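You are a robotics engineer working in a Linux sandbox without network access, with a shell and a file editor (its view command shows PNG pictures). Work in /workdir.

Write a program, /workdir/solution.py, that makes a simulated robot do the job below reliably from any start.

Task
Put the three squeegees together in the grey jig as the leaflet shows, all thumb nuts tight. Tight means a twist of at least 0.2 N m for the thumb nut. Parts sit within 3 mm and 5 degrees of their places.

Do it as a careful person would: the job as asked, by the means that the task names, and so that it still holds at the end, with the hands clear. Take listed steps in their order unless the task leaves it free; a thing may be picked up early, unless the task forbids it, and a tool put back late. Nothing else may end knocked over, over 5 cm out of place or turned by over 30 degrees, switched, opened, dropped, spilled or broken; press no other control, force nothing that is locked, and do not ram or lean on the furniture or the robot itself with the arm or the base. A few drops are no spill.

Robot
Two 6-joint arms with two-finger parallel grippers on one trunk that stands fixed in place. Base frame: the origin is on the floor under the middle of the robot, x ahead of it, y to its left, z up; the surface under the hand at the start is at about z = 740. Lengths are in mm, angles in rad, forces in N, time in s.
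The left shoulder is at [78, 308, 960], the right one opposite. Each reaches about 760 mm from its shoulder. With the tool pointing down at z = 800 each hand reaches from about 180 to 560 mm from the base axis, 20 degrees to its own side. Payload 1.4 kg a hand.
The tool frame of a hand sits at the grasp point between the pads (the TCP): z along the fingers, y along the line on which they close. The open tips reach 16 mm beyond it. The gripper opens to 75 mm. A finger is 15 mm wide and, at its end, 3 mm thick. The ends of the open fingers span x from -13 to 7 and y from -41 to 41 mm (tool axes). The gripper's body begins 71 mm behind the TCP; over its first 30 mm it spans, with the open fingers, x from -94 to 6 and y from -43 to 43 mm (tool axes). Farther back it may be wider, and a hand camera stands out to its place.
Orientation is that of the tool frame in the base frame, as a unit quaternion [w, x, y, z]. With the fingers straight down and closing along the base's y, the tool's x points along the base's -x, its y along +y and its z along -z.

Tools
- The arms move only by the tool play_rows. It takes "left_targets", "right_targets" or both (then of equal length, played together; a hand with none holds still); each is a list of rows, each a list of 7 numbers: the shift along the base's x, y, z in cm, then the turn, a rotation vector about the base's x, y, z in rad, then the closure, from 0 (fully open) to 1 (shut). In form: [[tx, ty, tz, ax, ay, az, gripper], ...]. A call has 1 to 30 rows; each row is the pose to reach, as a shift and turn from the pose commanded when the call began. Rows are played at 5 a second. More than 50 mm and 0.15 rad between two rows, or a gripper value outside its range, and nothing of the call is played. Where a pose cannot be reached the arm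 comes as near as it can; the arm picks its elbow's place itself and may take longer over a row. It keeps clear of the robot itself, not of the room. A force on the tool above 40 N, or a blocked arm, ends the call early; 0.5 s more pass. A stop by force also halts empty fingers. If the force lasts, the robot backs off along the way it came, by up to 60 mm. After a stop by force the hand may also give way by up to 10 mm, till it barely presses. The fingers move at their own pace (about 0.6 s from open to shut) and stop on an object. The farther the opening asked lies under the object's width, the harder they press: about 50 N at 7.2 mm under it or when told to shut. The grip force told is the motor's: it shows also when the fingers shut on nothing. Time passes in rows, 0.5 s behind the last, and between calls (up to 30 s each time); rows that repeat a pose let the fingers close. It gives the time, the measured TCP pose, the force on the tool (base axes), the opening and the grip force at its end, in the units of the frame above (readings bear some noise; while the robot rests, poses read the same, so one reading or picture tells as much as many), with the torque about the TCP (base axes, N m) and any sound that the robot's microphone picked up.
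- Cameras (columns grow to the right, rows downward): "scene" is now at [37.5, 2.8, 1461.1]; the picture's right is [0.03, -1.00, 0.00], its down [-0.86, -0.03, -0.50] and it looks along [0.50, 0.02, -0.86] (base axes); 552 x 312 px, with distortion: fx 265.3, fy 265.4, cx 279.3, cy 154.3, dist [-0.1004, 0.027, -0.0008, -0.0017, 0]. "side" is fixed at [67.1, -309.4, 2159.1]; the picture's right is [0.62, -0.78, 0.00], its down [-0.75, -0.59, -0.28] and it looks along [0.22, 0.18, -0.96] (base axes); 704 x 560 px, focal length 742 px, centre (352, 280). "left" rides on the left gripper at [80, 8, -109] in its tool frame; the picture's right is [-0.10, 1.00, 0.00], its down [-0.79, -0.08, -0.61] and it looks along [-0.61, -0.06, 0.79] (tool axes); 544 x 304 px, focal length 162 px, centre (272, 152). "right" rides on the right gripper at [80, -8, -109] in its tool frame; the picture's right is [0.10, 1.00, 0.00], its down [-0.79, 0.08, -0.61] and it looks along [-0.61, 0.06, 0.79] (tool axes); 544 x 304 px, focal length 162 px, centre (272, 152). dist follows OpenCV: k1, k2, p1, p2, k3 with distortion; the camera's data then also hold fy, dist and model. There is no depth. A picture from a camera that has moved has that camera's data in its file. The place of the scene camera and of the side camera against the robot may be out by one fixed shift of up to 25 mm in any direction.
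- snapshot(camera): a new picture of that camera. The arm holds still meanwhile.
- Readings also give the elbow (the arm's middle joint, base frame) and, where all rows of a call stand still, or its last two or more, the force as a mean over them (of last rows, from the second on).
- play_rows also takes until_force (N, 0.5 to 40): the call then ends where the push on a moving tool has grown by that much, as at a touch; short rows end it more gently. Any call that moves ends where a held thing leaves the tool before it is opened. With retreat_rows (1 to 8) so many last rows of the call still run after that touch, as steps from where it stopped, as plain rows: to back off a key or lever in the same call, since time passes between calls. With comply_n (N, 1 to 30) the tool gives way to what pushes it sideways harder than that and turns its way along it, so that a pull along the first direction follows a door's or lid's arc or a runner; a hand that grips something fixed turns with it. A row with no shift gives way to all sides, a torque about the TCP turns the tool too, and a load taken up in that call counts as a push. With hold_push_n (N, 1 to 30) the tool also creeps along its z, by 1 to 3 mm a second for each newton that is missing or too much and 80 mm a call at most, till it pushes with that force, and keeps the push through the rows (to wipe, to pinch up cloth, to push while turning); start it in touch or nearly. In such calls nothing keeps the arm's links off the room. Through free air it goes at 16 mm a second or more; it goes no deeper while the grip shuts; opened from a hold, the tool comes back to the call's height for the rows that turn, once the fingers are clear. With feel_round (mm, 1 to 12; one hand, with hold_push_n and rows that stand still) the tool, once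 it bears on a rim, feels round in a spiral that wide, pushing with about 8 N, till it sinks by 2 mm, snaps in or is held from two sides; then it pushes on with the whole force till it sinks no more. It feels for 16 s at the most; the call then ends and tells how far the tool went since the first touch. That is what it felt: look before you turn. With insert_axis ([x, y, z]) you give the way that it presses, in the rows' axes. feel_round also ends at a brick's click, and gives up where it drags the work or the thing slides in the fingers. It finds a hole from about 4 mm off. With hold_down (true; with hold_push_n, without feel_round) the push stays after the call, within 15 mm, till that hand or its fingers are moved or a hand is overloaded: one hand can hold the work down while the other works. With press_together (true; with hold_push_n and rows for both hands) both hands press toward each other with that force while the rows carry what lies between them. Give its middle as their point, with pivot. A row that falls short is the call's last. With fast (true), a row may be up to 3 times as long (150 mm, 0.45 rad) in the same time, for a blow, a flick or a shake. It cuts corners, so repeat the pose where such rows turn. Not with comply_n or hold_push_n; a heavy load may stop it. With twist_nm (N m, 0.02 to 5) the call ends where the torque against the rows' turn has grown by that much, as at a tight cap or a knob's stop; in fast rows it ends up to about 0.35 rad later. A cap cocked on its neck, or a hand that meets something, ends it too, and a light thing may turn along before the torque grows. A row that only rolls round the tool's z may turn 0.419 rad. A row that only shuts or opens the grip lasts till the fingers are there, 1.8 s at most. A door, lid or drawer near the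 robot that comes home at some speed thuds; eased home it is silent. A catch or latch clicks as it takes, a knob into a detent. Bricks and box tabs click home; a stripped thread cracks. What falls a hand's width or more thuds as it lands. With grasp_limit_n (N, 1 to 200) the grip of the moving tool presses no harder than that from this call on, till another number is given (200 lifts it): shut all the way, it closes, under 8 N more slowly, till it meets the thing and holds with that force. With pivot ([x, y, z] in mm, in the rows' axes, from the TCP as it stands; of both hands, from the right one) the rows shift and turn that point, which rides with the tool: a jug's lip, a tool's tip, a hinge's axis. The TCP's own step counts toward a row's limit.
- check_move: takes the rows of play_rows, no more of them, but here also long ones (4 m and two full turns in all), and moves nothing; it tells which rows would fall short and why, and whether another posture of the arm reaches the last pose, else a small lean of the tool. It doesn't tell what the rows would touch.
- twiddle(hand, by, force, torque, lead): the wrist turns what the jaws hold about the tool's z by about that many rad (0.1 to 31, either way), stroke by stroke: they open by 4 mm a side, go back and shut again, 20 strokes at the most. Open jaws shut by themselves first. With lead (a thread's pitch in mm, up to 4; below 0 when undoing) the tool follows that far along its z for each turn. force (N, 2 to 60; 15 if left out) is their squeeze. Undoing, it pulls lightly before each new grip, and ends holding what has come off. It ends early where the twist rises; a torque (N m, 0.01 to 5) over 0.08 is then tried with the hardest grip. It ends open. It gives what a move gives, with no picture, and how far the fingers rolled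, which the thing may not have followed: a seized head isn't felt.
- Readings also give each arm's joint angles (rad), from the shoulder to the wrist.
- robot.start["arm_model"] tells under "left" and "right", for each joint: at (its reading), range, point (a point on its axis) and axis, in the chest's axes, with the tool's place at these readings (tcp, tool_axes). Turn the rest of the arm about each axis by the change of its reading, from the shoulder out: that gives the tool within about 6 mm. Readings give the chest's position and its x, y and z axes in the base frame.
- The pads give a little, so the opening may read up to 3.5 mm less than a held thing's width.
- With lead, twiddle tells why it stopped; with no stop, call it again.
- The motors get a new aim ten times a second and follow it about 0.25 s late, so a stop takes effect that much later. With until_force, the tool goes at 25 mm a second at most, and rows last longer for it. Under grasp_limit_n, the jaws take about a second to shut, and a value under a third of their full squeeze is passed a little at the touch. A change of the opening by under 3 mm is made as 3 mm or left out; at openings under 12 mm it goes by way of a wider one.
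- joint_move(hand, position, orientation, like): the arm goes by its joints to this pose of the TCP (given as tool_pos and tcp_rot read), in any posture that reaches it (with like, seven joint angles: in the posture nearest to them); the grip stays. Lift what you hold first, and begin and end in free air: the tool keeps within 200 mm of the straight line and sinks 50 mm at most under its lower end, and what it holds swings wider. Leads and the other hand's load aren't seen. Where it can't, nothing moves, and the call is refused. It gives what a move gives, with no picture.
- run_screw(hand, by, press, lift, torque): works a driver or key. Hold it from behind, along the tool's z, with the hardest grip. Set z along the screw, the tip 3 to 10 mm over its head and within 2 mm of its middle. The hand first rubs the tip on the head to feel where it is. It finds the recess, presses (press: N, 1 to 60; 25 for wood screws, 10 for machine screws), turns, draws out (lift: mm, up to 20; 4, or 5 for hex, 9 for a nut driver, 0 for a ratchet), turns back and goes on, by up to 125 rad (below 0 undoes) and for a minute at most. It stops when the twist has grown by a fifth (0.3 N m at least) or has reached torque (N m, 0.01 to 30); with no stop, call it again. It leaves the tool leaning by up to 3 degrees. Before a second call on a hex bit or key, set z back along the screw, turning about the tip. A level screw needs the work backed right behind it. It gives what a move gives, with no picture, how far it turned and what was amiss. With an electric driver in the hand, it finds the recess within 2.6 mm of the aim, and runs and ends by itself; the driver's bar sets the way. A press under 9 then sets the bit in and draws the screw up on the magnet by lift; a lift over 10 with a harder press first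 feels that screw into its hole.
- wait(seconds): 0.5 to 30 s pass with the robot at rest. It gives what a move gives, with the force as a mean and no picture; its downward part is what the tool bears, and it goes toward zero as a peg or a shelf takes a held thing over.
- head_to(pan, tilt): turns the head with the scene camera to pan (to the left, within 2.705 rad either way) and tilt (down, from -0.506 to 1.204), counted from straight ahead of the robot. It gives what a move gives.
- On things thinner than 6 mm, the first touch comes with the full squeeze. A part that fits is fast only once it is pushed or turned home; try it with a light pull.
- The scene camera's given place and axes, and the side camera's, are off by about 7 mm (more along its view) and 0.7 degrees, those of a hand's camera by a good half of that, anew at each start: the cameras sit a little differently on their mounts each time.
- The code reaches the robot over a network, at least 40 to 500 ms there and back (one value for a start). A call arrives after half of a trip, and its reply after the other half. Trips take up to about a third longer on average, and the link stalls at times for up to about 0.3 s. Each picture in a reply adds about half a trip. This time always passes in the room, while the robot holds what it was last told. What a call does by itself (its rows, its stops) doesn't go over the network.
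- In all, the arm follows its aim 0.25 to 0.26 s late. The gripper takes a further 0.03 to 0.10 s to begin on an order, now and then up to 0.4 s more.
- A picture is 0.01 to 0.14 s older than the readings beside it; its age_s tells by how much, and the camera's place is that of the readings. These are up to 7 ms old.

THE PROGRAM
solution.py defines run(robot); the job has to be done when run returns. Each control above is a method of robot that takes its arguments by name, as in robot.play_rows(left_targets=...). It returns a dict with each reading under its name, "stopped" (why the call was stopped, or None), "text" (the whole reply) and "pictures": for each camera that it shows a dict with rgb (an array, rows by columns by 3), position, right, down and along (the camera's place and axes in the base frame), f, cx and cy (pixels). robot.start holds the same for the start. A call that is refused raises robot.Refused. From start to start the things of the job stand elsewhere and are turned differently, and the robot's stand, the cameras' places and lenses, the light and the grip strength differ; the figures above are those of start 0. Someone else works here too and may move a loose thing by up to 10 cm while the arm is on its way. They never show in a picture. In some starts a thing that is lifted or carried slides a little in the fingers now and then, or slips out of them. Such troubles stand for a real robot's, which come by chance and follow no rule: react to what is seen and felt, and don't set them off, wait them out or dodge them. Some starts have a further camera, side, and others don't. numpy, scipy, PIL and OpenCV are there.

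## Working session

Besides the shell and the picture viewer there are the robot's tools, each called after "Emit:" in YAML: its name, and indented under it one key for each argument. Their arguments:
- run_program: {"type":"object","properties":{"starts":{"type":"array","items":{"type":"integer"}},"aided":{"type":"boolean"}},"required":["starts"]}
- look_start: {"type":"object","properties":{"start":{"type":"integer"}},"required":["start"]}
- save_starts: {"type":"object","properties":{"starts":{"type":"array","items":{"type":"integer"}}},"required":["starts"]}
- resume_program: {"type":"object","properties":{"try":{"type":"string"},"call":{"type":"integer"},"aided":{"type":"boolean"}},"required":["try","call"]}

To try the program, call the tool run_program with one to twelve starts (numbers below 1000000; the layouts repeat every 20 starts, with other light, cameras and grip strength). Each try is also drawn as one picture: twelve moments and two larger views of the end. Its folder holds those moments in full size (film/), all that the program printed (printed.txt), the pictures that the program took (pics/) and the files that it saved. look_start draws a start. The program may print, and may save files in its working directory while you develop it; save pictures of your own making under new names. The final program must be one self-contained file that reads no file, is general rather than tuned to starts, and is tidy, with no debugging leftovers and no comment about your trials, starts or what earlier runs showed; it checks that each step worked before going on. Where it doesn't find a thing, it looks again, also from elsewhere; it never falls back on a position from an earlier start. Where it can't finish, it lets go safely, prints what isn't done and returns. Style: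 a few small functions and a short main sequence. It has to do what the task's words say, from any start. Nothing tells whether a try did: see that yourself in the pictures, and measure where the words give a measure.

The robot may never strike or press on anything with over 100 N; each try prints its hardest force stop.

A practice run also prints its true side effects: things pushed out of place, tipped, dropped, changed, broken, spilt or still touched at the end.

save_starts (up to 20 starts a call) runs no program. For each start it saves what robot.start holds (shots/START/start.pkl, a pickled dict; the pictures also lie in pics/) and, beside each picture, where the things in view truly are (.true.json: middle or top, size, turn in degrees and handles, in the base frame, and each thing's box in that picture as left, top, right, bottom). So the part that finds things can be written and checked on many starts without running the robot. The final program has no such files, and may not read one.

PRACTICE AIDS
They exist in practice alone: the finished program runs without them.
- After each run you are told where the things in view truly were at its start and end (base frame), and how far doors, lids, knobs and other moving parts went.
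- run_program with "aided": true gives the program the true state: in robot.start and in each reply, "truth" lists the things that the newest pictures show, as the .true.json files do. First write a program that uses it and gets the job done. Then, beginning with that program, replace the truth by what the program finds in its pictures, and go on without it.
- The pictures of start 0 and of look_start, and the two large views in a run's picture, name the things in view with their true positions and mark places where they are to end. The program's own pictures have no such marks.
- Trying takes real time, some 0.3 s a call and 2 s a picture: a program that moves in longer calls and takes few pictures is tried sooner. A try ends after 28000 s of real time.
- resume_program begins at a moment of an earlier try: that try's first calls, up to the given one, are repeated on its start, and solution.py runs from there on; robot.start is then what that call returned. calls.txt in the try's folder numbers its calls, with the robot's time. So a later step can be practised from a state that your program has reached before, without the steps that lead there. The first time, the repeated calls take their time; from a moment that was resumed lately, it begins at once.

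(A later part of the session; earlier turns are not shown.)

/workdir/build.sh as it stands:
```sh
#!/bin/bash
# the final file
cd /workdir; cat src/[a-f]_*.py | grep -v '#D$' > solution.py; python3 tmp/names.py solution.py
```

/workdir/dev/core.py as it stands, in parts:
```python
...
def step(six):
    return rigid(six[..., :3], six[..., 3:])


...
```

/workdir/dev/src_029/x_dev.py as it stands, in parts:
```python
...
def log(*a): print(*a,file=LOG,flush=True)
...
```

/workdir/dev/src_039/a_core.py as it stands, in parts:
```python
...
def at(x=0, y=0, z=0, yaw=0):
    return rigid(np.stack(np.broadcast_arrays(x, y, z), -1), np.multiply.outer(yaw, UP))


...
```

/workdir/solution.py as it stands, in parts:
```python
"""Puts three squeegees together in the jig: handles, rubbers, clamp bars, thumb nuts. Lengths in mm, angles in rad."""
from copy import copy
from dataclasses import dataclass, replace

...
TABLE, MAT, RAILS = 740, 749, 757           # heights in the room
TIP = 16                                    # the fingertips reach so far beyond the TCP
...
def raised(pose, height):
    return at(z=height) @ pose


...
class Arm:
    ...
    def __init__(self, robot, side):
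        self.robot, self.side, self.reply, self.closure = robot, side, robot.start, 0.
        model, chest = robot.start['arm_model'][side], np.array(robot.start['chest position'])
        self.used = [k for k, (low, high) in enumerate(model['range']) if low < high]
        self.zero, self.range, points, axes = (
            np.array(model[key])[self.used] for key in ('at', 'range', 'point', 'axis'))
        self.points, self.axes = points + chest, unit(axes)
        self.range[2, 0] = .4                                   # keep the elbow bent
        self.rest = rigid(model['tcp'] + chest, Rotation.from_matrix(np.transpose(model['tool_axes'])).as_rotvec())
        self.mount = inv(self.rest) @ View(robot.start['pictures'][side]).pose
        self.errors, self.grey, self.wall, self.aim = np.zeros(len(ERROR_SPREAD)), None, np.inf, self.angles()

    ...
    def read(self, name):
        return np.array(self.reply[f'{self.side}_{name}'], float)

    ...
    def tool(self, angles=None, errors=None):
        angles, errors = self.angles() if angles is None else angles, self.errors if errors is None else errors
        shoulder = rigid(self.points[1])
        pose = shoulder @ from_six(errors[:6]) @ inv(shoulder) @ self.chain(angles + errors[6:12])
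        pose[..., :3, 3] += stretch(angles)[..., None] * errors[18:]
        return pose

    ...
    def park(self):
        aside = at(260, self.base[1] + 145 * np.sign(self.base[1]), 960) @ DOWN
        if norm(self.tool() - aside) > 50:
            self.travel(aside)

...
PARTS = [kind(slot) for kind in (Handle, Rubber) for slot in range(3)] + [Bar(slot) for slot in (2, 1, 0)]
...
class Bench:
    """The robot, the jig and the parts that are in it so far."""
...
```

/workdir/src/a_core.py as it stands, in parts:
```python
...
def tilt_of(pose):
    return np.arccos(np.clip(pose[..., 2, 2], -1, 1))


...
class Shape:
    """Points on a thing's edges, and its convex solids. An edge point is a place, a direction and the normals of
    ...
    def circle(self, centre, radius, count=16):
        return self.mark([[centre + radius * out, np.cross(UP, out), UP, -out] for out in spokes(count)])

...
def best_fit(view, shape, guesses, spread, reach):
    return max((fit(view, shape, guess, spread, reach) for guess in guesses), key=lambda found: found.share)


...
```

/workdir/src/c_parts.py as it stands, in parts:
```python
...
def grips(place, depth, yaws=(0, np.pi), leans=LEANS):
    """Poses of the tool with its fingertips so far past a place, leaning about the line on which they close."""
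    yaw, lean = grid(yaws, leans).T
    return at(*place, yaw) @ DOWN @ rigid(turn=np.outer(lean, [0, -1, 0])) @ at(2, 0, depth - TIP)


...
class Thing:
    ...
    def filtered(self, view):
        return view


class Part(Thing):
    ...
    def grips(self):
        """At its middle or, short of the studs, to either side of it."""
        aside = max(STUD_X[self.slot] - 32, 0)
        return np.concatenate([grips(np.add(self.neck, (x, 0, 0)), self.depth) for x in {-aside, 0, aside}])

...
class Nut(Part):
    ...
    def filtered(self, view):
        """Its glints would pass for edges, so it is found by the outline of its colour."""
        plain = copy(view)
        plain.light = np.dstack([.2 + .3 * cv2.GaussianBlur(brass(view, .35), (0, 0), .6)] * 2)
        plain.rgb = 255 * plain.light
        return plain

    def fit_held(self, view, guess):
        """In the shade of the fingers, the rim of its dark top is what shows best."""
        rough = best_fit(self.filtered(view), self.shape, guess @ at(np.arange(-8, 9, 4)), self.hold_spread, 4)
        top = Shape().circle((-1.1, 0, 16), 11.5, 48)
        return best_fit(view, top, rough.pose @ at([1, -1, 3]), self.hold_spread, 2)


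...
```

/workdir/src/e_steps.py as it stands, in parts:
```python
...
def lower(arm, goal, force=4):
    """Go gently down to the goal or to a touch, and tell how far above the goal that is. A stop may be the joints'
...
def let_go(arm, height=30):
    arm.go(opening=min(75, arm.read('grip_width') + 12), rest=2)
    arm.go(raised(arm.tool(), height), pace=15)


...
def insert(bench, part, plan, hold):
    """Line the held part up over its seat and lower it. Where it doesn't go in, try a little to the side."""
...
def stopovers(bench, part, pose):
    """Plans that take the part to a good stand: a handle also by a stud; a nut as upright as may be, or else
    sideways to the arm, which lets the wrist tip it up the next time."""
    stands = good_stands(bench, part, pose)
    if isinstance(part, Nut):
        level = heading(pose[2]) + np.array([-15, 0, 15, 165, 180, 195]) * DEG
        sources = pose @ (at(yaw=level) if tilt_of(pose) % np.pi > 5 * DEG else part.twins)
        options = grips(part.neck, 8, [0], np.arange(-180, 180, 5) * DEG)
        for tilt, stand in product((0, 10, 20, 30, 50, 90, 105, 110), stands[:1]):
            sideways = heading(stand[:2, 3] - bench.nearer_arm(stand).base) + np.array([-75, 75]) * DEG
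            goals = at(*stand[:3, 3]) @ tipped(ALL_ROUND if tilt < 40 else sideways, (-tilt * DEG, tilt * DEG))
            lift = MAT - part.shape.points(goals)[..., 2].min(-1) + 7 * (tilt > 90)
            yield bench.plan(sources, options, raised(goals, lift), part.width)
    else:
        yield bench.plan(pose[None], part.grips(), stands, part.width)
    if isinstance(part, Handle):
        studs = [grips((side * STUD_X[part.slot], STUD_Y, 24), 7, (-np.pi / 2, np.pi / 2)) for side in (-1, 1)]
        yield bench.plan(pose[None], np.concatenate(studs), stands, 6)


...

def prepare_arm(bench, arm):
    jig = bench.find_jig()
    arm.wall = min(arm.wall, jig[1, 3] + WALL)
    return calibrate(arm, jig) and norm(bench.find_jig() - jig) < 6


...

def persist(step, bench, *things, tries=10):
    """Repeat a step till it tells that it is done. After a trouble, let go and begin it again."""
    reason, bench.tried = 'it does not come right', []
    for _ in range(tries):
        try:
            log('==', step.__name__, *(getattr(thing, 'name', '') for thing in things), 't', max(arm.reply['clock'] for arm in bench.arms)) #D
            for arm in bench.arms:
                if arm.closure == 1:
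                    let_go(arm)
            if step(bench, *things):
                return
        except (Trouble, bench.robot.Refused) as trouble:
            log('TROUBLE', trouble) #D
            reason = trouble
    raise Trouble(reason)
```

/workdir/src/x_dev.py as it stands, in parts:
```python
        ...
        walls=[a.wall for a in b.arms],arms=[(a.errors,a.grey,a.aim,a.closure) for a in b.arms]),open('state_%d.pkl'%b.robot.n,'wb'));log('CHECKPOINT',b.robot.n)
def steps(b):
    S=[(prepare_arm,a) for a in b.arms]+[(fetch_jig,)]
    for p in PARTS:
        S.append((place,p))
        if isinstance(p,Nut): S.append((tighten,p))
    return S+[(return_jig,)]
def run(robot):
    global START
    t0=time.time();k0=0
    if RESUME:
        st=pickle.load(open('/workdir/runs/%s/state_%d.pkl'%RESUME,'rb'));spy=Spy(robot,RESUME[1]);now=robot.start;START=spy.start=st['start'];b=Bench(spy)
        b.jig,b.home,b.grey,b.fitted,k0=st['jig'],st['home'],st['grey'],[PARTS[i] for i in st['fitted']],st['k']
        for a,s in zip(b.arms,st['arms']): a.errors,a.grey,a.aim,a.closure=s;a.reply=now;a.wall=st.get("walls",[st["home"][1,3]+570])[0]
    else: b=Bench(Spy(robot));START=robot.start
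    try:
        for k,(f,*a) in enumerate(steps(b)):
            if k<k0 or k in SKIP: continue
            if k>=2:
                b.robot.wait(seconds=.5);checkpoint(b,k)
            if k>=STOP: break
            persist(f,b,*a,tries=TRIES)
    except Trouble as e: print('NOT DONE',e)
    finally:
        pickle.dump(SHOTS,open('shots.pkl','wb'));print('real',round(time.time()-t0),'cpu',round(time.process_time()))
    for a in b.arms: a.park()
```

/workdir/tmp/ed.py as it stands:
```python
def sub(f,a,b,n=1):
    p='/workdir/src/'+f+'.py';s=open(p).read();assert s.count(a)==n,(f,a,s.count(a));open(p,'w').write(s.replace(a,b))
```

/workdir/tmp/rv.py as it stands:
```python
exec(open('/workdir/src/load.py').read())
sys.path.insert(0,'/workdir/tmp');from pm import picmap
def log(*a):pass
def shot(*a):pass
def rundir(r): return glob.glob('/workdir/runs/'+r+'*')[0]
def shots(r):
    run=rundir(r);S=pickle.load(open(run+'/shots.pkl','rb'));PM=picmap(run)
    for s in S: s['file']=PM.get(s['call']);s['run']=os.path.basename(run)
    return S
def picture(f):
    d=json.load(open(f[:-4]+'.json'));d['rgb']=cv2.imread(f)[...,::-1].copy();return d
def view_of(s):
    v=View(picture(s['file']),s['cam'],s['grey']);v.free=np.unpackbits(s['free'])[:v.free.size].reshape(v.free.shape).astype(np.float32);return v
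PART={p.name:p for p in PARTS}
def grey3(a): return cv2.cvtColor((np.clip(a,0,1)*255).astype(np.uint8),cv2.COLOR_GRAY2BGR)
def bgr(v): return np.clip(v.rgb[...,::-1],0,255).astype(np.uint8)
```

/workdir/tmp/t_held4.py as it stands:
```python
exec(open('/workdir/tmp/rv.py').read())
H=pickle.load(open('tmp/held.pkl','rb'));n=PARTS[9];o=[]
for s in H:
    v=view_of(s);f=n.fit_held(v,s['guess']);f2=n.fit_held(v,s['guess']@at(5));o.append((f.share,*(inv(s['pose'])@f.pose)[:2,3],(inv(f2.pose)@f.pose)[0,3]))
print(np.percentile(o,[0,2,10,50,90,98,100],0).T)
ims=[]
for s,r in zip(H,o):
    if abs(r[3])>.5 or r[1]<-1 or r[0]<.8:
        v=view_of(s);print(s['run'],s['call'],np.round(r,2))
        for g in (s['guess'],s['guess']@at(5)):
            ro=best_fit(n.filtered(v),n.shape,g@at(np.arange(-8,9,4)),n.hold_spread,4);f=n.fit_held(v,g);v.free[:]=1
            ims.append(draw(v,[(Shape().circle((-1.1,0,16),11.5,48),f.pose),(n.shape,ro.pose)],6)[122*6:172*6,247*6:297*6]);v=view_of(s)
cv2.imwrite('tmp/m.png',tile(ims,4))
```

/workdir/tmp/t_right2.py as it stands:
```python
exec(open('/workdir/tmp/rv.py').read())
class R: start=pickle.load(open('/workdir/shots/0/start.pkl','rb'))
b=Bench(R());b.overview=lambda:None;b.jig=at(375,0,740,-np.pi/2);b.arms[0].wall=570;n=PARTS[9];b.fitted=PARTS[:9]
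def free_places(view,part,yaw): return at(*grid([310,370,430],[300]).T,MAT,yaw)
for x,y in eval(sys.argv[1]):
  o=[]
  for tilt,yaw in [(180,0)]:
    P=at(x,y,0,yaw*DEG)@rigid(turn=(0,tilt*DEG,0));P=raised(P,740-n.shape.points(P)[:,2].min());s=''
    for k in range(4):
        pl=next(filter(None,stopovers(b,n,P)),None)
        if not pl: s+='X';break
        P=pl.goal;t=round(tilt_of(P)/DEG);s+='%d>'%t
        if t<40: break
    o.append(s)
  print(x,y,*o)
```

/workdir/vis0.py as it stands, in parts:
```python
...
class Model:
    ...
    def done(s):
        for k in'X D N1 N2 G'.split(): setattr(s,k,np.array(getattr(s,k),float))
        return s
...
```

View /workdir/tmp/m.png

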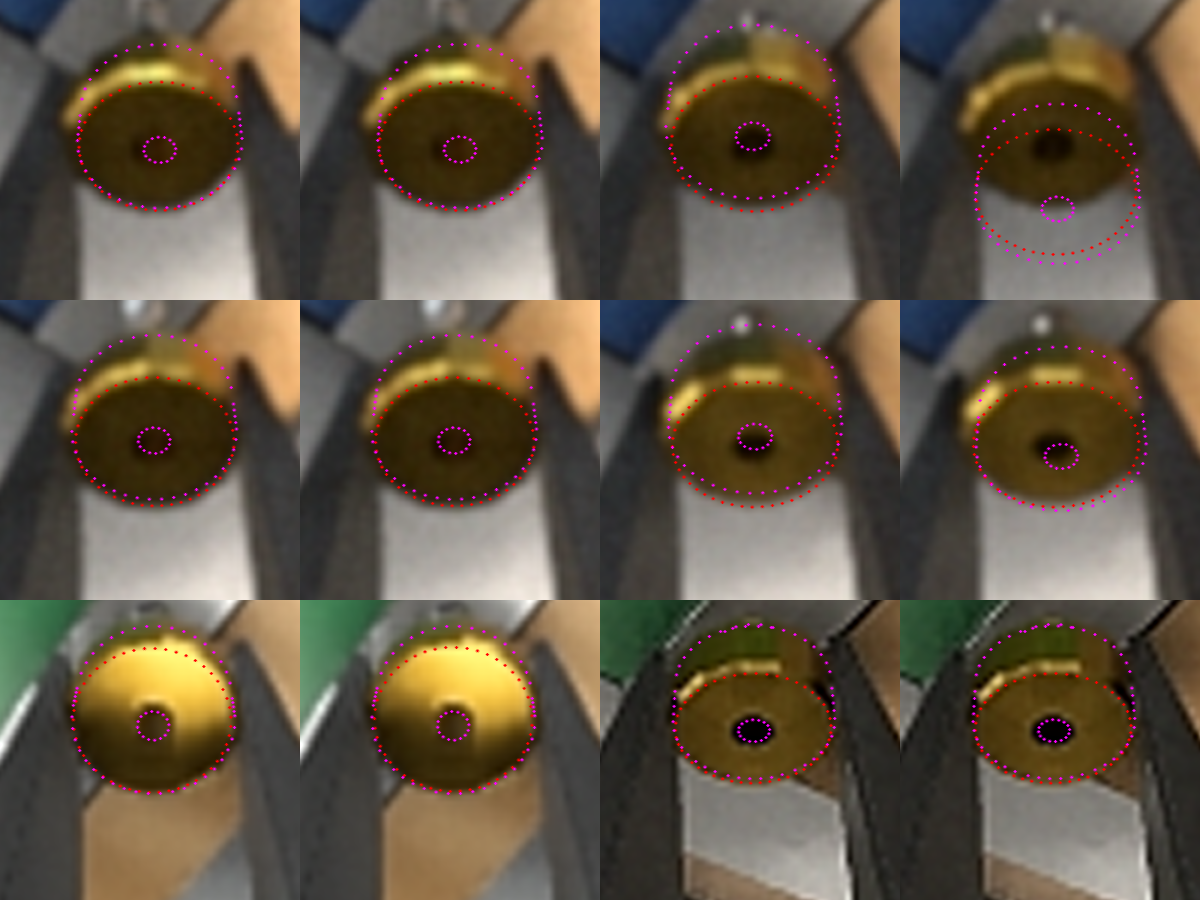

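```bash
cd /workdir && cat > tmp/e5.py <<'E'
from ed import sub
sub('c_parts','''        rough = best_fit(self.filtered(view), self.shape, guess @ at(np.arange(-8, 9, 4)), self.hold_spread, 4)
        top = Shape().circle((-1.1, 0, 16), 11.5, 48)
        return best_fit(view, top, rough.pose @ at([1, -1, 3]), self.hold_spread, 2)
''','''        top = Shape().circle((-1.1, 0, 16), 11.5, 48)
        return best_fit(view, top, guess @ at(sorted(range(-12, 13, 2), key=abs)), self.hold_spread, 2)
''')
sub('e_steps','options = grips(part.neck, 8, [0],','options = grips(part.neck, 8 if tilt_of(pose) < 2 else 5, [0],')
E
cd tmp; python3 e5.py; cd ..;python3 tmp/t_right2.py '[(209,330),(221,216),(584,420),(307,440),(595,148),(440,440),(400,250)]' & python3 tmp/t_held4.py; wait
```

```text
[[ 0.5   0.84  0.92  1.    1.    1.    1.  ]
 [-5.58 -0.46  0.57  1.19  2.5   2.77  3.27]
 [-0.87 -0.75 -0.44  0.05  0.37  0.62  0.9 ]
 [-0.59 -0.12 -0.02 -0.    0.    0.02  0.06]]
043_start310 464 [ 1.   -5.58  0.31 -0.  ]
043_start310 494 [ 0.5   1.77  0.05 -0.59]
043_start310 590 [ 1.   -5.2  -0.61  0.  ]
043_start311 542 [ 0.78  0.68 -0.26 -0.06]
209 330 X
221 216 X
584 420 110>50>0>
307 440 110>50>0>
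595 148 110>50>0>
440 440 110>50>0>
400 250 110>50>0>
```

```bash
cd /workdir && python3 - <<'E'
p='/workdir/src/e_steps.py';s=open(p).read();s=s[:s.index('def persist(')]+'''def withdraw(bench):
    for arm in bench.arms:
        arm.park()
    return True


def empty_hand(arm):
    """Let go, after lowering whatever the fingers still hold."""
    if arm.closure == 1:
        if arm.read('grip_width') > 3:
            with suppress(Trouble):
                lower(arm, raised(arm.tool(), TABLE + TIP - arm.tool()[2, 3]))
        let_go(arm)


def persist(bench, step, *things, tries=10):
    """Repeat a step, each time with empty hands, till it tells that it is done. Tells whether it got done."""
    reason, bench.tried = 'it does not come right', []
    for _ in range(tries):
        try:
            log('==', step.__name__, *(getattr(thing, 'name', '') for thing in things), 't', max(arm.reply['clock'] for arm in bench.arms)) #D
            for arm in bench.arms:
                empty_hand(arm)
            if step(bench, *things):
                return True
        except (Trouble, bench.robot.Refused, np.linalg.LinAlgError) as trouble:
            log('TROUBLE', trouble) #D
            reason = trouble
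    print('Giving up:', reason)
    return False


def all_steps(bench):
    steps = [(prepare, arm) for arm in bench.arms] + [(fetch_jig,)]
    for part in PARTS:
        steps += [(place, part), (tighten, part)] if isinstance(part, Nut) else [(place, part)]
    return steps + [(return_jig,)]
''';s=s.replace('def prepare_arm(','def prepare(');open(p,'w').write(s)
open('/workdir/src/f_main.py','w').write('''

def run(robot):
    bench = Bench(robot)
    steps = all_steps(bench)
    while steps and persist(bench, *steps[0]):
        del steps[0]
    persist(bench, withdraw)
    for step, *things in steps:
        print('Not done:', step.__name__.replace('_', ' '), *(thing.name for thing in things))
    if not steps:
        print('The three squeegees are together, with all nuts tight.')
''')
import sys;sys.path.insert(0,'tmp')
from ed import sub
sub('a_core','from copy import copy\n','from contextlib import suppress\nfrom copy import copy\n')
sub('a_core',"self.robot, self.side, self.reply, self.closure = robot, side, robot.start, 0.","self.robot, self.side, self.name, self.reply, self.closure = robot, side, f'{side} arm', robot.start, 0.")
p='/workdir/src/x_dev.py';s=open(p).read()
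s=s[:s.index('def steps(b)')]+s[s.index('def run(robot)'):]
s=s.replace('enumerate(steps(b))','enumerate(all_steps(b))').replace('persist(f,b,*a,tries=TRIES)',"if not persist(b,f,*a,tries=TRIES): print('NOT DONE',k);break").replace('    for a in b.arms: a.park()','    persist(b,withdraw)')
open(p,'w').write(s)
E
./build.sh && cp solution.py dev/final_v1.py && wc solution.py && ./dev.sh dev
```

```text
names ok
 1331  8295 63890 solution.py
names ok
```

Emit:
run_program:
  starts: [400,404,408,409,410,411,413,414,415,416,419,402]

```text
start 400: the program ran to its end; ended at 2280 s after 1196 calls; force stops 0; side effects: none; picture: runs/044_start400/film.png
truly, at the start (base frame, mm): squeegee jig middle [500.0, -50.0, 752.0], turned -90.0 degrees; long squeegee handle middle [624.0, 318.0, 766.0], turned -91.0 degrees; orange squeegee rubber middle [636.0, -367.0, 760.0], turned -89.0 degrees; long clamp bar middle [433.0, -370.0, 759.0], turned -89.0 degrees; medium squeegee handle middle [527.0, 240.0, 766.0], turned -88.0 degrees; green squeegee rubber middle [568.0, -368.0, 760.0], turned -89.0 degrees; medium clamp bar middle [383.0, -370.0, 759.0], turned -89.0 degrees; short squeegee handle middle [440.0, 237.0, 766.0], turned -88.0 degrees; blue squeegee rubber middle [500.0, -369.0, 760.0], turned -89.0 degrees; short clamp bar middle [333.0, -371.0, 759.0], turned -89.0 degrees; thumb nut middle [506.0, 383.0, 748.0], turned 176.0 degrees; thumb nut middle [445.0, 371.0, 752.0], turned 81.0 degrees; thumb nut middle [312.0, 343.0, 757.0], turned 95.0 degrees; thumb nut middle [540.0, 131.0, 757.0], turned -157.0 degrees; thumb nut middle [380.0, 276.0, 757.0], turned 171.0 degrees; thumb nut middle [320.0, 298.0, 757.0], turned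 -5.0 degrees
truly, at the end (base frame, mm): squeegee jig middle [478.0, -55.0, 752.0], turned -90.0 degrees; long squeegee handle middle [578.0, -55.0, 773.0], turned -91.0 degrees; orange squeegee rubber middle [554.0, -56.0, 768.0], turned -90.0 degrees; long clamp bar middle [563.0, -56.0, 774.0], turned 89.0 degrees; medium squeegee handle middle [482.0, -55.0, 773.0], turned -91.0 degrees; green squeegee rubber middle [459.0, -55.0, 768.0], turned -91.0 degrees; medium clamp bar middle [468.0, -55.0, 774.0], turned 89.0 degrees; short squeegee handle middle [387.0, -56.0, 773.0], turned -90.0 degrees; blue squeegee rubber middle [364.0, -56.0, 768.0], turned -90.0 degrees; short clamp bar middle [373.0, -55.0, 774.0], turned 90.0 degrees; thumb nut middle [372.0, -85.0, 785.0], turned 68.0 degrees; thumb nut middle [562.0, -125.0, 785.0], turned -38.0 degrees; thumb nut middle [372.0, -25.0, 785.0], turned 11.0 degrees; thumb nut middle [563.0, 15.0, 785.0], turned 156.0 degrees; thumb nut middle [467.0, -105.0, 785.0], turned 103.0 degrees; thumb nut middle [468.0, -5.0, 785.0], turned -71.0 degrees
real 3611 cpu 152

start 404: the program ran to its end; ended at 2470 s after 1335 calls; force stops 0; side effects: none; picture: runs/044_start404/film.png
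truly, at the start (base frame, mm): squeegee jig middle [500.0, 100.0, 752.0], turned -90.0 degrees; long squeegee handle middle [635.0, 395.0, 766.0], turned -90.0 degrees; orange squeegee rubber middle [634.0, -226.0, 760.0], turned -88.0 degrees; long clamp bar middle [431.0, -233.0, 759.0], turned -88.0 degrees; medium squeegee handle middle [548.0, 395.0, 766.0], turned -90.0 degrees; green squeegee rubber middle [566.0, -228.0, 760.0], turned -88.0 degrees; medium clamp bar middle [381.0, -235.0, 759.0], turned -88.0 degrees; short squeegee handle middle [425.0, 374.0, 766.0], turned 95.0 degrees; blue squeegee rubber middle [498.0, -231.0, 760.0], turned -88.0 degrees; short clamp bar middle [331.0, -237.0, 759.0], turned -88.0 degrees; thumb nut middle [429.0, 504.0, 757.0], turned -34.0 degrees; thumb nut middle [556.0, 283.0, 757.0], turned 118.0 degrees; thumb nut middle [479.0, 530.0, 750.0], turned 40.0 degrees; thumb nut middle [416.0, 255.0, 753.0], turned -173.0 degrees; thumb nut middle [329.0, 274.0, 757.0], turned 90.0 degrees; thumb nut middle [377.0, 534.0, 753.0], turned -3.0 degrees
truly, at the end (base frame, mm): squeegee jig middle [470.0, 102.0, 752.0], turned -90.0 degrees; long squeegee handle middle [570.0, 101.0, 773.0], turned -90.0 degrees; orange squeegee rubber middle [546.0, 101.0, 768.0], turned -90.0 degrees; long clamp bar middle [555.0, 101.0, 774.0], turned -90.0 degrees; medium squeegee handle middle [475.0, 101.0, 773.0], turned -90.0 degrees; green squeegee rubber middle [452.0, 101.0, 768.0], turned -90.0 degrees; medium clamp bar middle [461.0, 101.0, 774.0], turned -90.0 degrees; short squeegee handle middle [381.0, 103.0, 773.0], turned -91.0 degrees; blue squeegee rubber middle [357.0, 103.0, 768.0], turned -90.0 degrees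; short clamp bar middle [366.0, 103.0, 774.0], turned -91.0 degrees; thumb nut middle [365.0, 73.0, 785.0], turned -125.0 degrees; thumb nut middle [555.0, 171.0, 785.0], turned 24.0 degrees; thumb nut middle [459.0, 52.0, 785.0], turned -82.0 degrees; thumb nut middle [554.0, 31.0, 785.0], turned 56.0 degrees; thumb nut middle [366.0, 133.0, 785.0], turned 42.0 degrees; thumb nut middle [460.0, 152.0, 785.0], turned -39.0 degrees
real 3909 cpu 217

start 408: the program ran to its end; ended at 2701 s after 1310 calls; force stops 0; side effects: none; picture: runs/044_start408/film.png
truly, at the start (base frame, mm): squeegee jig middle [450.0, -50.0, 752.0], turned -90.0 degrees; long squeegee handle middle [584.0, 249.0, 766.0], turned -90.0 degrees; orange squeegee rubber middle [598.0, -363.0, 760.0], turned -91.0 degrees; long clamp bar middle [395.0, -361.0, 759.0], turned -91.0 degrees; medium squeegee handle middle [494.0, 355.0, 766.0], turned 99.0 degrees; green squeegee rubber middle [530.0, -363.0, 760.0], turned -91.0 degrees; medium clamp bar middle [345.0, -361.0, 759.0], turned -91.0 degrees; short squeegee handle middle [410.0, 248.0, 766.0], turned -90.0 degrees; blue squeegee rubber middle [462.0, -362.0, 760.0], turned -91.0 degrees; short clamp bar middle [295.0, -361.0, 759.0], turned -91.0 degrees; thumb nut middle [290.0, 113.0, 750.0], turned -122.0 degrees; thumb nut middle [314.0, 380.0, 752.0], turned -32.0 degrees; thumb nut middle [292.0, 323.0, 757.0], turned -83.0 degrees; thumb nut middle [499.0, 140.0, 757.0], turned -19.0 degrees; thumb nut middle [301.0, 261.0, 757.0], turned 105.0 degrees; thumb nut middle [339.0, 184.0, 757.0], turned -57.0 degrees
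truly, at the end (base frame, mm): squeegee jig middle [384.0, -46.0, 752.0], turned -88.0 degrees; long squeegee handle middle [484.0, -43.0, 773.0], turned -89.0 degrees; orange squeegee rubber middle [461.0, -44.0, 768.0], turned -89.0 degrees; long clamp bar middle [470.0, -43.0, 774.0], turned 91.0 degrees; medium squeegee handle middle [389.0, -45.0, 773.0], turned -89.0 degrees; green squeegee rubber middle [366.0, -46.0, 768.0], turned -89.0 degrees; medium clamp bar middle [374.0, -46.0, 774.0], turned 91.0 degrees; short squeegee handle middle [294.0, -49.0, 773.0], turned -89.0 degrees; blue squeegee rubber middle [271.0, -49.0, 768.0], turned -89.0 degrees; short clamp bar middle [279.0, -49.0, 774.0], turned 91.0 degrees; thumb nut middle [290.0, 171.0, 757.0], turned -161.0 degrees; thumb nut middle [468.0, 27.0, 785.0], turned 105.0 degrees; thumb nut middle [373.0, 4.0, 785.0], turned -145.0 degrees; thumb nut middle [375.0, -96.0, 785.0], turned -65.0 degrees; thumb nut middle [279.0, -19.0, 785.0], turned 126.0 degrees; thumb nut middle [280.0, -79.0, 785.0], turned -97.0 degrees
Giving up: the fingers do not get down to the long squeegee's right nut
NOT DONE 22
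real 3888 cpu 346

start 409: the program ran to its end; ended at 1065 s after 557 calls; force stops 0; side effects: none; picture: runs/044_start409/film.png
truly, at the start (base frame, mm): squeegee jig middle [400.0, 0.0, 752.0], turned -90.0 degrees; long squeegee handle middle [548.0, 328.0, 766.0], turned -87.0 degrees; orange squeegee rubber middle [544.0, -301.0, 760.0], turned -90.0 degrees; long clamp bar middle [341.0, -301.0, 759.0], turned -90.0 degrees; medium squeegee handle middle [448.0, 299.0, 766.0], turned -87.0 degrees; green squeegee rubber middle [476.0, -301.0, 760.0], turned -90.0 degrees; medium clamp bar middle [291.0, -301.0, 759.0], turned -90.0 degrees; short squeegee handle middle [361.0, 294.0, 766.0], turned -87.0 degrees; blue squeegee rubber middle [408.0, -301.0, 760.0], turned -90.0 degrees; short clamp bar middle [241.0, -301.0, 759.0], turned -90.0 degrees; thumb nut middle [308.0, 209.0, 757.0], turned -73.0 degrees; thumb nut middle [209.0, 402.0, 751.0], turned -26.0 degrees; thumb nut middle [407.0, 432.0, 750.0], turned 36.0 degrees; thumb nut middle [389.0, 209.0, 757.0], turned -154.0 degrees; thumb nut middle [209.0, 330.0, 753.0], turned -86.0 degrees; thumb nut middle [221.0, 216.0, 752.0], turned -24.0 degrees
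truly, at the end (base frame, mm): squeegee jig middle [378.0, -3.0, 752.0], turned -91.0 degrees; long squeegee handle middle [478.0, -5.0, 773.0], turned -91.0 degrees; orange squeegee rubber middle [454.0, -5.0, 768.0], turned -91.0 degrees; long clamp bar middle [464.0, -5.0, 774.0], turned 89.0 degrees; medium squeegee handle middle [383.0, -4.0, 773.0], turned -91.0 degrees; green squeegee rubber middle [360.0, -3.0, 768.0], turned -91.0 degrees; medium clamp bar middle [368.0, -4.0, 774.0], turned 89.0 degrees; short squeegee handle middle [289.0, -2.0, 773.0], turned -91.0 degrees; blue squeegee rubber middle [265.0, -2.0, 768.0], turned -91.0 degrees; short clamp bar middle [274.0, -2.0, 774.0], turned 89.0 degrees; thumb nut middle [308.0, 209.0, 757.0], turned -73.0 degrees; thumb nut middle [209.0, 402.0, 751.0], turned -26.0 degrees; thumb nut middle [407.0, 432.0, 750.0], turned 36.0 degrees; thumb nut middle [389.0, 209.0, 757.0], turned -154.0 degrees; thumb nut middle [209.0, 330.0, 753.0], turned -86.0 degrees; thumb nut middle [221.0, 216.0, 752.0], turned -24.0 degrees
Giving up: the short squeegee's left nut is not where it was
NOT DONE 12
real 1127 cpu 181

start 410: the program ran to its end; ended at 2453 s after 1382 calls; force stops 0; side effects: none; picture: runs/044_start410/film.png
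truly, at the start (base frame, mm): squeegee jig middle [500.0, 50.0, 752.0], turned -90.0 degrees; long squeegee handle middle [634.0, 415.0, 766.0], turned -87.0 degrees; orange squeegee rubber middle [655.0, -234.0, 760.0], turned -90.0 degrees; long clamp bar middle [452.0, -232.0, 759.0], turned -90.0 degrees; medium squeegee handle middle [547.0, 410.0, 766.0], turned -87.0 degrees; green squeegee rubber middle [587.0, -233.0, 760.0], turned -90.0 degrees; medium clamp bar middle [402.0, -232.0, 759.0], turned -90.0 degrees; short squeegee handle middle [460.0, 405.0, 766.0], turned -87.0 degrees; blue squeegee rubber middle [519.0, -233.0, 760.0], turned -90.0 degrees; short clamp bar middle [352.0, -232.0, 759.0], turned -90.0 degrees; thumb nut middle [484.0, 225.0, 748.0], turned -67.0 degrees; thumb nut middle [458.0, 294.0, 757.0], turned -64.0 degrees; thumb nut middle [386.0, 340.0, 757.0], turned 44.0 degrees; thumb nut middle [322.0, 289.0, 752.0], turned 133.0 degrees; thumb nut middle [585.0, 305.0, 757.0], turned -86.0 degrees; thumb nut middle [331.0, 452.0, 757.0], turned -123.0 degrees
truly, at the end (base frame, mm): squeegee jig middle [476.0, 55.0, 752.0], turned -90.0 degrees; long squeegee handle middle [576.0, 54.0, 773.0], turned -90.0 degrees; orange squeegee rubber middle [552.0, 55.0, 768.0], turned -90.0 degrees; long clamp bar middle [561.0, 54.0, 774.0], turned -90.0 degrees; medium squeegee handle middle [481.0, 54.0, 773.0], turned -91.0 degrees; green squeegee rubber middle [457.0, 54.0, 768.0], turned -91.0 degrees; medium clamp bar middle [466.0, 54.0, 774.0], turned -91.0 degrees; short squeegee handle middle [386.0, 55.0, 773.0], turned -91.0 degrees; blue squeegee rubber middle [363.0, 55.0, 768.0], turned -91.0 degrees; short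 clamp bar middle [372.0, 55.0, 774.0], turned -91.0 degrees; thumb nut middle [371.0, 85.0, 785.0], turned -110.0 degrees; thumb nut middle [561.0, 124.0, 785.0], turned -111.0 degrees; thumb nut middle [466.0, 105.0, 785.0], turned 0.0 degrees; thumb nut middle [560.0, -16.0, 785.0], turned -130.0 degrees; thumb nut middle [465.0, 5.0, 785.0], turned -149.0 degrees; thumb nut middle [371.0, 25.0, 785.0], turned 152.0 degrees
real 4010 cpu 214

start 411: the program ran to its end; ended at 2620 s after 1256 calls; force stops 0; side effects: none; picture: runs/044_start411/film.png
truly, at the start (base frame, mm): squeegee jig middle [500.0, 100.0, 752.0], turned -90.0 degrees; long squeegee handle middle [671.0, 477.0, 766.0], turned 100.0 degrees; orange squeegee rubber middle [639.0, -196.0, 760.0], turned -90.0 degrees; long clamp bar middle [436.0, -195.0, 759.0], turned -90.0 degrees; medium squeegee handle middle [539.0, 405.0, 766.0], turned -92.0 degrees; green squeegee rubber middle [571.0, -196.0, 760.0], turned -90.0 degrees; medium clamp bar middle [386.0, -194.0, 759.0], turned -90.0 degrees; short squeegee handle middle [367.0, 392.0, 766.0], turned -106.0 degrees; blue squeegee rubber middle [503.0, -195.0, 760.0], turned -90.0 degrees; short clamp bar middle [336.0, -194.0, 759.0], turned -90.0 degrees; thumb nut middle [448.0, 260.0, 748.0], turned 17.0 degrees; thumb nut middle [371.0, 520.0, 757.0], turned 94.0 degrees; thumb nut middle [512.0, 267.0, 753.0], turned 177.0 degrees; thumb nut middle [438.0, 518.0, 757.0], turned -96.0 degrees; thumb nut middle [331.0, 289.0, 757.0], turned 62.0 degrees; thumb nut middle [607.0, 319.0, 757.0], turned -91.0 degrees
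truly, at the end (base frame, mm): squeegee jig middle [471.0, 104.0, 752.0], turned -89.0 degrees; long squeegee handle middle [571.0, 106.0, 773.0], turned -89.0 degrees; orange squeegee rubber middle [547.0, 105.0, 768.0], turned -89.0 degrees; long clamp bar middle [556.0, 106.0, 774.0], turned -89.0 degrees; medium squeegee handle middle [476.0, 104.0, 773.0], turned -90.0 degrees; green squeegee rubber middle [452.0, 103.0, 768.0], turned -89.0 degrees; medium clamp bar middle [462.0, 103.0, 774.0], turned -90.0 degrees; short squeegee handle middle [381.0, 103.0, 773.0], turned -90.0 degrees; blue squeegee rubber middle [357.0, 102.0, 768.0], turned -89.0 degrees; short clamp bar middle [366.0, 103.0, 774.0], turned -89.0 degrees; thumb nut middle [366.0, 73.0, 785.0], turned -51.0 degrees; thumb nut middle [461.0, 54.0, 785.0], turned 6.0 degrees; thumb nut middle [556.0, 35.0, 785.0], turned -87.0 degrees; thumb nut middle [460.0, 154.0, 785.0], turned -161.0 degrees; thumb nut middle [366.0, 133.0, 785.0], turned 15.0 degrees; thumb nut middle [555.0, 175.0, 785.0], turned 164.0 degrees
real 4001 cpu 199

start 413: the program ran to its end; ended at 2909 s after 1311 calls; force stops 0; side effects: none; picture: runs/044_start413/film.png
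truly, at the start (base frame, mm): squeegee jig middle [500.0, 0.0, 752.0], turned -90.0 degrees; long squeegee handle middle [630.0, 311.0, 766.0], turned -86.0 degrees; orange squeegee rubber middle [637.0, -319.0, 760.0], turned -93.0 degrees; long clamp bar middle [434.0, -308.0, 759.0], turned -93.0 degrees; medium squeegee handle middle [543.0, 305.0, 766.0], turned -86.0 degrees; green squeegee rubber middle [569.0, -315.0, 760.0], turned -93.0 degrees; medium clamp bar middle [384.0, -306.0, 759.0], turned -93.0 degrees; short squeegee handle middle [445.0, 335.0, 766.0], turned 171.0 degrees; blue squeegee rubber middle [501.0, -312.0, 760.0], turned -93.0 degrees; short clamp bar middle [334.0, -303.0, 759.0], turned -93.0 degrees; thumb nut middle [447.0, 444.0, 753.0], turned 4.0 degrees; thumb nut middle [454.0, 263.0, 757.0], turned -2.0 degrees; thumb nut middle [378.0, 401.0, 757.0], turned 109.0 degrees; thumb nut middle [434.0, 206.0, 757.0], turned -89.0 degrees; thumb nut middle [558.0, 187.0, 757.0], turned -62.0 degrees; thumb nut middle [360.0, 183.0, 757.0], turned 103.0 degrees
truly, at the end (base frame, mm): squeegee jig middle [468.0, 10.0, 752.0], turned -84.0 degrees; long squeegee handle middle [567.0, 21.0, 773.0], turned -84.0 degrees; orange squeegee rubber middle [544.0, 19.0, 768.0], turned -84.0 degrees; long clamp bar middle [553.0, 18.0, 774.0], turned -84.0 degrees; medium squeegee handle middle [472.0, 11.0, 773.0], turned -84.0 degrees; green squeegee rubber middle [449.0, 8.0, 768.0], turned -84.0 degrees; medium clamp bar middle [458.0, 9.0, 774.0], turned -84.0 degrees; short squeegee handle middle [378.0, 0.0, 773.0], turned -84.0 degrees; blue squeegee rubber middle [355.0, -3.0, 768.0], turned -84.0 degrees; short clamp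 bar middle [364.0, -2.0, 774.0], turned -84.0 degrees; thumb nut middle [559.0, -51.0, 785.0], turned -79.0 degrees; thumb nut middle [463.0, -41.0, 785.0], turned -24.0 degrees; thumb nut middle [360.0, 29.0, 785.0], turned 28.0 degrees; thumb nut middle [545.0, 89.0, 785.0], turned -108.0 degrees; thumb nut middle [452.0, 59.0, 785.0], turned 19.0 degrees; thumb nut middle [366.0, -31.0, 785.0], turned 62.0 degrees
real 4283 cpu 182

start 414: the program ran to its end; ended at 2637 s after 1371 calls; force stops 0; side effects: none; picture: runs/044_start414/film.png
truly, at the start (base frame, mm): squeegee jig middle [500.0, 0.0, 752.0], turned -90.0 degrees; long squeegee handle middle [629.0, 294.0, 766.0], turned -90.0 degrees; orange squeegee rubber middle [641.0, -311.0, 760.0], turned -85.0 degrees; long clamp bar middle [438.0, -328.0, 759.0], turned -85.0 degrees; medium squeegee handle middle [542.0, 294.0, 766.0], turned -90.0 degrees; green squeegee rubber middle [573.0, -316.0, 760.0], turned -85.0 degrees; medium clamp bar middle [389.0, -332.0, 759.0], turned -85.0 degrees; short squeegee handle middle [455.0, 295.0, 766.0], turned -90.0 degrees; blue squeegee rubber middle [505.0, -322.0, 760.0], turned -85.0 degrees; short clamp bar middle [339.0, -337.0, 759.0], turned -85.0 degrees; thumb nut middle [306.0, 280.0, 753.0], turned 90.0 degrees; thumb nut middle [484.0, 184.0, 757.0], turned 116.0 degrees; thumb nut middle [528.0, 406.0, 757.0], turned -26.0 degrees; thumb nut middle [432.0, 412.0, 757.0], turned -46.0 degrees; thumb nut middle [398.0, 284.0, 757.0], turned -170.0 degrees; thumb nut middle [309.0, 212.0, 750.0], turned 0.0 degrees
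truly, at the end (base frame, mm): squeegee jig middle [469.0, 7.0, 752.0], turned -87.0 degrees; long squeegee handle middle [568.0, 13.0, 773.0], turned -87.0 degrees; orange squeegee rubber middle [544.0, 11.0, 768.0], turned -86.0 degrees; long clamp bar middle [553.0, 12.0, 774.0], turned 94.0 degrees; medium squeegee handle middle [473.0, 7.0, 773.0], turned -87.0 degrees; green squeegee rubber middle [449.0, 6.0, 768.0], turned -87.0 degrees; medium clamp bar middle [457.0, 6.0, 774.0], turned 93.0 degrees; short squeegee handle middle [378.0, 2.0, 773.0], turned -87.0 degrees; blue squeegee rubber middle [355.0, 0.0, 768.0], turned -87.0 degrees; short clamp bar middle [363.0, 0.0, 774.0], turned 93.0 degrees; thumb nut middle [557.0, -58.0, 785.0], turned 174.0 degrees; thumb nut middle [549.0, 82.0, 785.0], turned 114.0 degrees; thumb nut middle [461.0, -44.0, 785.0], turned -27.0 degrees; thumb nut middle [365.0, -29.0, 785.0], turned -130.0 degrees; thumb nut middle [455.0, 56.0, 785.0], turned 151.0 degrees; thumb nut middle [362.0, 31.0, 785.0], turned -46.0 degrees
real 3941 cpu 191

start 415: the program ran to its end; ended at 2886 s after 1605 calls; force stops 1, the hardest at 54 N; side effects: none; picture: runs/044_start415/film.png
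truly, at the start (base frame, mm): squeegee jig middle [500.0, 0.0, 752.0], turned -90.0 degrees; long squeegee handle middle [636.0, 373.0, 766.0], turned -103.0 degrees; orange squeegee rubber middle [629.0, -309.0, 760.0], turned -91.0 degrees; long clamp bar middle [426.0, -307.0, 759.0], turned -91.0 degrees; medium squeegee handle middle [534.0, 291.0, 766.0], turned -94.0 degrees; green squeegee rubber middle [561.0, -308.0, 760.0], turned -91.0 degrees; medium clamp bar middle [376.0, -306.0, 759.0], turned -91.0 degrees; short squeegee handle middle [447.0, 297.0, 766.0], turned -94.0 degrees; blue squeegee rubber middle [493.0, -307.0, 760.0], turned -91.0 degrees; short clamp bar middle [326.0, -306.0, 759.0], turned -91.0 degrees; thumb nut middle [446.0, 377.0, 757.0], turned -164.0 degrees; thumb nut middle [346.0, 416.0, 757.0], turned -84.0 degrees; thumb nut middle [312.0, 214.0, 757.0], turned 20.0 degrees; thumb nut middle [645.0, 180.0, 757.0], turned 141.0 degrees; thumb nut middle [379.0, 168.0, 752.0], turned -33.0 degrees; thumb nut middle [595.0, 148.0, 753.0], turned -5.0 degrees
truly, at the end (base frame, mm): squeegee jig middle [379.0, -4.0, 751.0], turned -93.0 degrees; long squeegee handle middle [479.0, -9.0, 773.0], turned -93.0 degrees; orange squeegee rubber middle [455.0, -9.0, 768.0], turned -93.0 degrees; long clamp bar middle [464.0, -9.0, 774.0], turned 87.0 degrees; medium squeegee handle middle [384.0, -4.0, 772.0], turned -93.0 degrees; green squeegee rubber middle [361.0, -4.0, 767.0], turned -93.0 degrees; medium clamp bar middle [370.0, -4.0, 773.0], turned 87.0 degrees; short squeegee handle middle [289.0, 1.0, 771.0], turned -93.0 degrees; blue squeegee rubber middle [266.0, 2.0, 766.0], turned -93.0 degrees; short clamp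 bar middle [275.0, 1.0, 772.0], turned 87.0 degrees; thumb nut middle [272.0, -28.0, 783.0], turned 103.0 degrees; thumb nut middle [276.0, 32.0, 783.0], turned -171.0 degrees; thumb nut middle [904.0, 538.0, 88.0], turned -164.0 degrees; thumb nut middle [372.0, 47.0, 784.0], turned 109.0 degrees; thumb nut middle [366.0, -53.0, 784.0], turned -90.0 degrees; thumb nut middle [468.0, 62.0, 785.0], turned -38.0 degrees
Giving up: the long squeegee's right nut is not to be found
NOT DONE 22
real 4021 cpu 324

start 416: the program ran to its end; ended at 2474 s after 1272 calls; force stops 0; side effects: none; picture: runs/044_start416/film.png
truly, at the start (base frame, mm): squeegee jig middle [500.0, -50.0, 752.0], turned -90.0 degrees; long squeegee handle middle [632.0, 258.0, 766.0], turned -90.0 degrees; orange squeegee rubber middle [638.0, -353.0, 760.0], turned -90.0 degrees; long clamp bar middle [435.0, -352.0, 759.0], turned -90.0 degrees; medium squeegee handle middle [548.0, 359.0, 766.0], turned 86.0 degrees; green squeegee rubber middle [570.0, -353.0, 760.0], turned -90.0 degrees; medium clamp bar middle [385.0, -352.0, 759.0], turned -90.0 degrees; short squeegee handle middle [458.0, 259.0, 766.0], turned -90.0 degrees; blue squeegee rubber middle [502.0, -352.0, 760.0], turned -90.0 degrees; short clamp bar middle [335.0, -351.0, 759.0], turned -90.0 degrees; thumb nut middle [439.0, 383.0, 757.0], turned 177.0 degrees; thumb nut middle [311.0, 335.0, 750.0], turned 136.0 degrees; thumb nut middle [414.0, 142.0, 757.0], turned 73.0 degrees; thumb nut middle [365.0, 289.0, 757.0], turned 125.0 degrees; thumb nut middle [491.0, 152.0, 757.0], turned 40.0 degrees; thumb nut middle [388.0, 236.0, 757.0], turned 172.0 degrees
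truly, at the end (base frame, mm): squeegee jig middle [472.0, -55.0, 752.0], turned -92.0 degrees; long squeegee handle middle [572.0, -58.0, 773.0], turned -92.0 degrees; orange squeegee rubber middle [549.0, -58.0, 768.0], turned -92.0 degrees; long clamp bar middle [558.0, -58.0, 774.0], turned 88.0 degrees; medium squeegee handle middle [477.0, -55.0, 773.0], turned -92.0 degrees; green squeegee rubber middle [454.0, -53.0, 768.0], turned -92.0 degrees; medium clamp bar middle [463.0, -54.0, 774.0], turned 88.0 degrees; short squeegee handle middle [382.0, -53.0, 773.0], turned -92.0 degrees; blue squeegee rubber middle [359.0, -52.0, 768.0], turned -92.0 degrees; short clamp bar middle [368.0, -52.0, 774.0], turned 88.0 degrees; thumb nut middle [555.0, -127.0, 785.0], turned 102.0 degrees; thumb nut middle [366.0, -82.0, 785.0], turned 53.0 degrees; thumb nut middle [368.0, -22.0, 785.0], turned 27.0 degrees; thumb nut middle [464.0, -5.0, 785.0], turned 77.0 degrees; thumb nut middle [461.0, -105.0, 785.0], turned -4.0 degrees; thumb nut middle [560.0, 13.0, 785.0], turned 59.0 degrees
real 3830 cpu 169

start 419: the program ran to its end; ended at 2393 s after 1246 calls; force stops 0; side effects: none; picture: runs/044_start419/film.png
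truly, at the start (base frame, mm): squeegee jig middle [450.0, -50.0, 752.0], turned -90.0 degrees; long squeegee handle middle [578.0, 252.0, 766.0], turned -87.0 degrees; orange squeegee rubber middle [596.0, -339.0, 760.0], turned -87.0 degrees; long clamp bar middle [393.0, -350.0, 759.0], turned -87.0 degrees; medium squeegee handle middle [492.0, 248.0, 766.0], turned -87.0 degrees; green squeegee rubber middle [528.0, -343.0, 760.0], turned -87.0 degrees; medium clamp bar middle [343.0, -353.0, 759.0], turned -87.0 degrees; short squeegee handle middle [405.0, 244.0, 766.0], turned -87.0 degrees; blue squeegee rubber middle [460.0, -346.0, 760.0], turned -87.0 degrees; short clamp bar middle [293.0, -355.0, 759.0], turned -87.0 degrees; thumb nut middle [405.0, 384.0, 748.0], turned 94.0 degrees; thumb nut middle [473.0, 356.0, 757.0], turned -19.0 degrees; thumb nut middle [278.0, 127.0, 757.0], turned 11.0 degrees; thumb nut middle [417.0, 134.0, 757.0], turned 164.0 degrees; thumb nut middle [488.0, 143.0, 757.0], turned 14.0 degrees; thumb nut middle [247.0, 230.0, 753.0], turned 96.0 degrees
truly, at the end (base frame, mm): squeegee jig middle [424.0, -52.0, 752.0], turned -90.0 degrees; long squeegee handle middle [524.0, -51.0, 773.0], turned -90.0 degrees; orange squeegee rubber middle [500.0, -52.0, 768.0], turned -90.0 degrees; long clamp bar middle [509.0, -52.0, 774.0], turned 90.0 degrees; medium squeegee handle middle [429.0, -52.0, 773.0], turned -90.0 degrees; green squeegee rubber middle [405.0, -53.0, 768.0], turned -90.0 degrees; medium clamp bar middle [413.0, -52.0, 774.0], turned 90.0 degrees; short squeegee handle middle [334.0, -52.0, 773.0], turned -90.0 degrees; blue squeegee rubber middle [310.0, -52.0, 768.0], turned -90.0 degrees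; short clamp bar middle [319.0, -52.0, 774.0], turned 90.0 degrees; thumb nut middle [319.0, -82.0, 785.0], turned 5.0 degrees; thumb nut middle [414.0, -102.0, 785.0], turned -106.0 degrees; thumb nut middle [319.0, -22.0, 785.0], turned -12.0 degrees; thumb nut middle [509.0, 19.0, 785.0], turned 82.0 degrees; thumb nut middle [509.0, -121.0, 785.0], turned -31.0 degrees; thumb nut middle [414.0, -2.0, 785.0], turned 117.0 degrees
real 3818 cpu 162

start 402: the program ran to its end; ended at 3228 s after 1187 calls; force stops 0; side effects: none; picture: runs/044_start402/film.png
truly, at the start (base frame, mm): squeegee jig middle [400.0, 100.0, 752.0], turned -90.0 degrees; long squeegee handle middle [579.0, 451.0, 766.0], turned 95.0 degrees; orange squeegee rubber middle [533.0, -181.0, 760.0], turned -90.0 degrees; long clamp bar middle [330.0, -183.0, 759.0], turned -90.0 degrees; medium squeegee handle middle [463.0, 424.0, 766.0], turned -98.0 degrees; green squeegee rubber middle [465.0, -182.0, 760.0], turned -90.0 degrees; medium clamp bar middle [280.0, -183.0, 759.0], turned -90.0 degrees; short squeegee handle middle [372.0, 432.0, 766.0], turned 97.0 degrees; blue squeegee rubber middle [397.0, -182.0, 760.0], turned -90.0 degrees; short clamp bar middle [230.0, -184.0, 759.0], turned -90.0 degrees; thumb nut middle [473.0, 288.0, 757.0], turned -94.0 degrees; thumb nut middle [232.0, 328.0, 757.0], turned 39.0 degrees; thumb nut middle [375.0, 348.0, 757.0], turned 149.0 degrees; thumb nut middle [363.0, 516.0, 757.0], turned -178.0 degrees; thumb nut middle [203.0, 273.0, 753.0], turned -84.0 degrees; thumb nut middle [301.0, 288.0, 757.0], turned -85.0 degrees
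truly, at the end (base frame, mm): squeegee jig middle [376.0, 96.0, 752.0], turned -91.0 degrees; long squeegee handle middle [593.0, 112.0, 752.0], turned -85.0 degrees; orange squeegee rubber middle [533.0, -181.0, 760.0], turned -90.0 degrees; long clamp bar middle [330.0, -183.0, 759.0], turned -90.0 degrees; medium squeegee handle middle [381.0, 96.0, 773.0], turned -91.0 degrees; green squeegee rubber middle [465.0, -182.0, 760.0], turned -90.0 degrees; medium clamp bar middle [280.0, -183.0, 759.0], turned -90.0 degrees; short squeegee handle middle [286.0, 98.0, 773.0], turned -91.0 degrees; blue squeegee rubber middle [397.0, -182.0, 760.0], turned -90.0 degrees; short clamp bar middle [230.0, -184.0, 759.0], turned -90.0 degrees; thumb nut middle [473.0, 288.0, 757.0], turned -94.0 degrees; thumb nut middle [232.0, 328.0, 757.0], turned 39.0 degrees; thumb nut middle [375.0, 348.0, 757.0], turned 149.0 degrees; thumb nut middle [363.0, 516.0, 757.0], turned -178.0 degrees; thumb nut middle [203.0, 273.0, 753.0], turned -84.0 degrees; thumb nut middle [301.0, 288.0, 757.0], turned -85.0 degrees
Giving up: the long handle is not to be found
NOT DONE 5
real 2910 cpu 439
```

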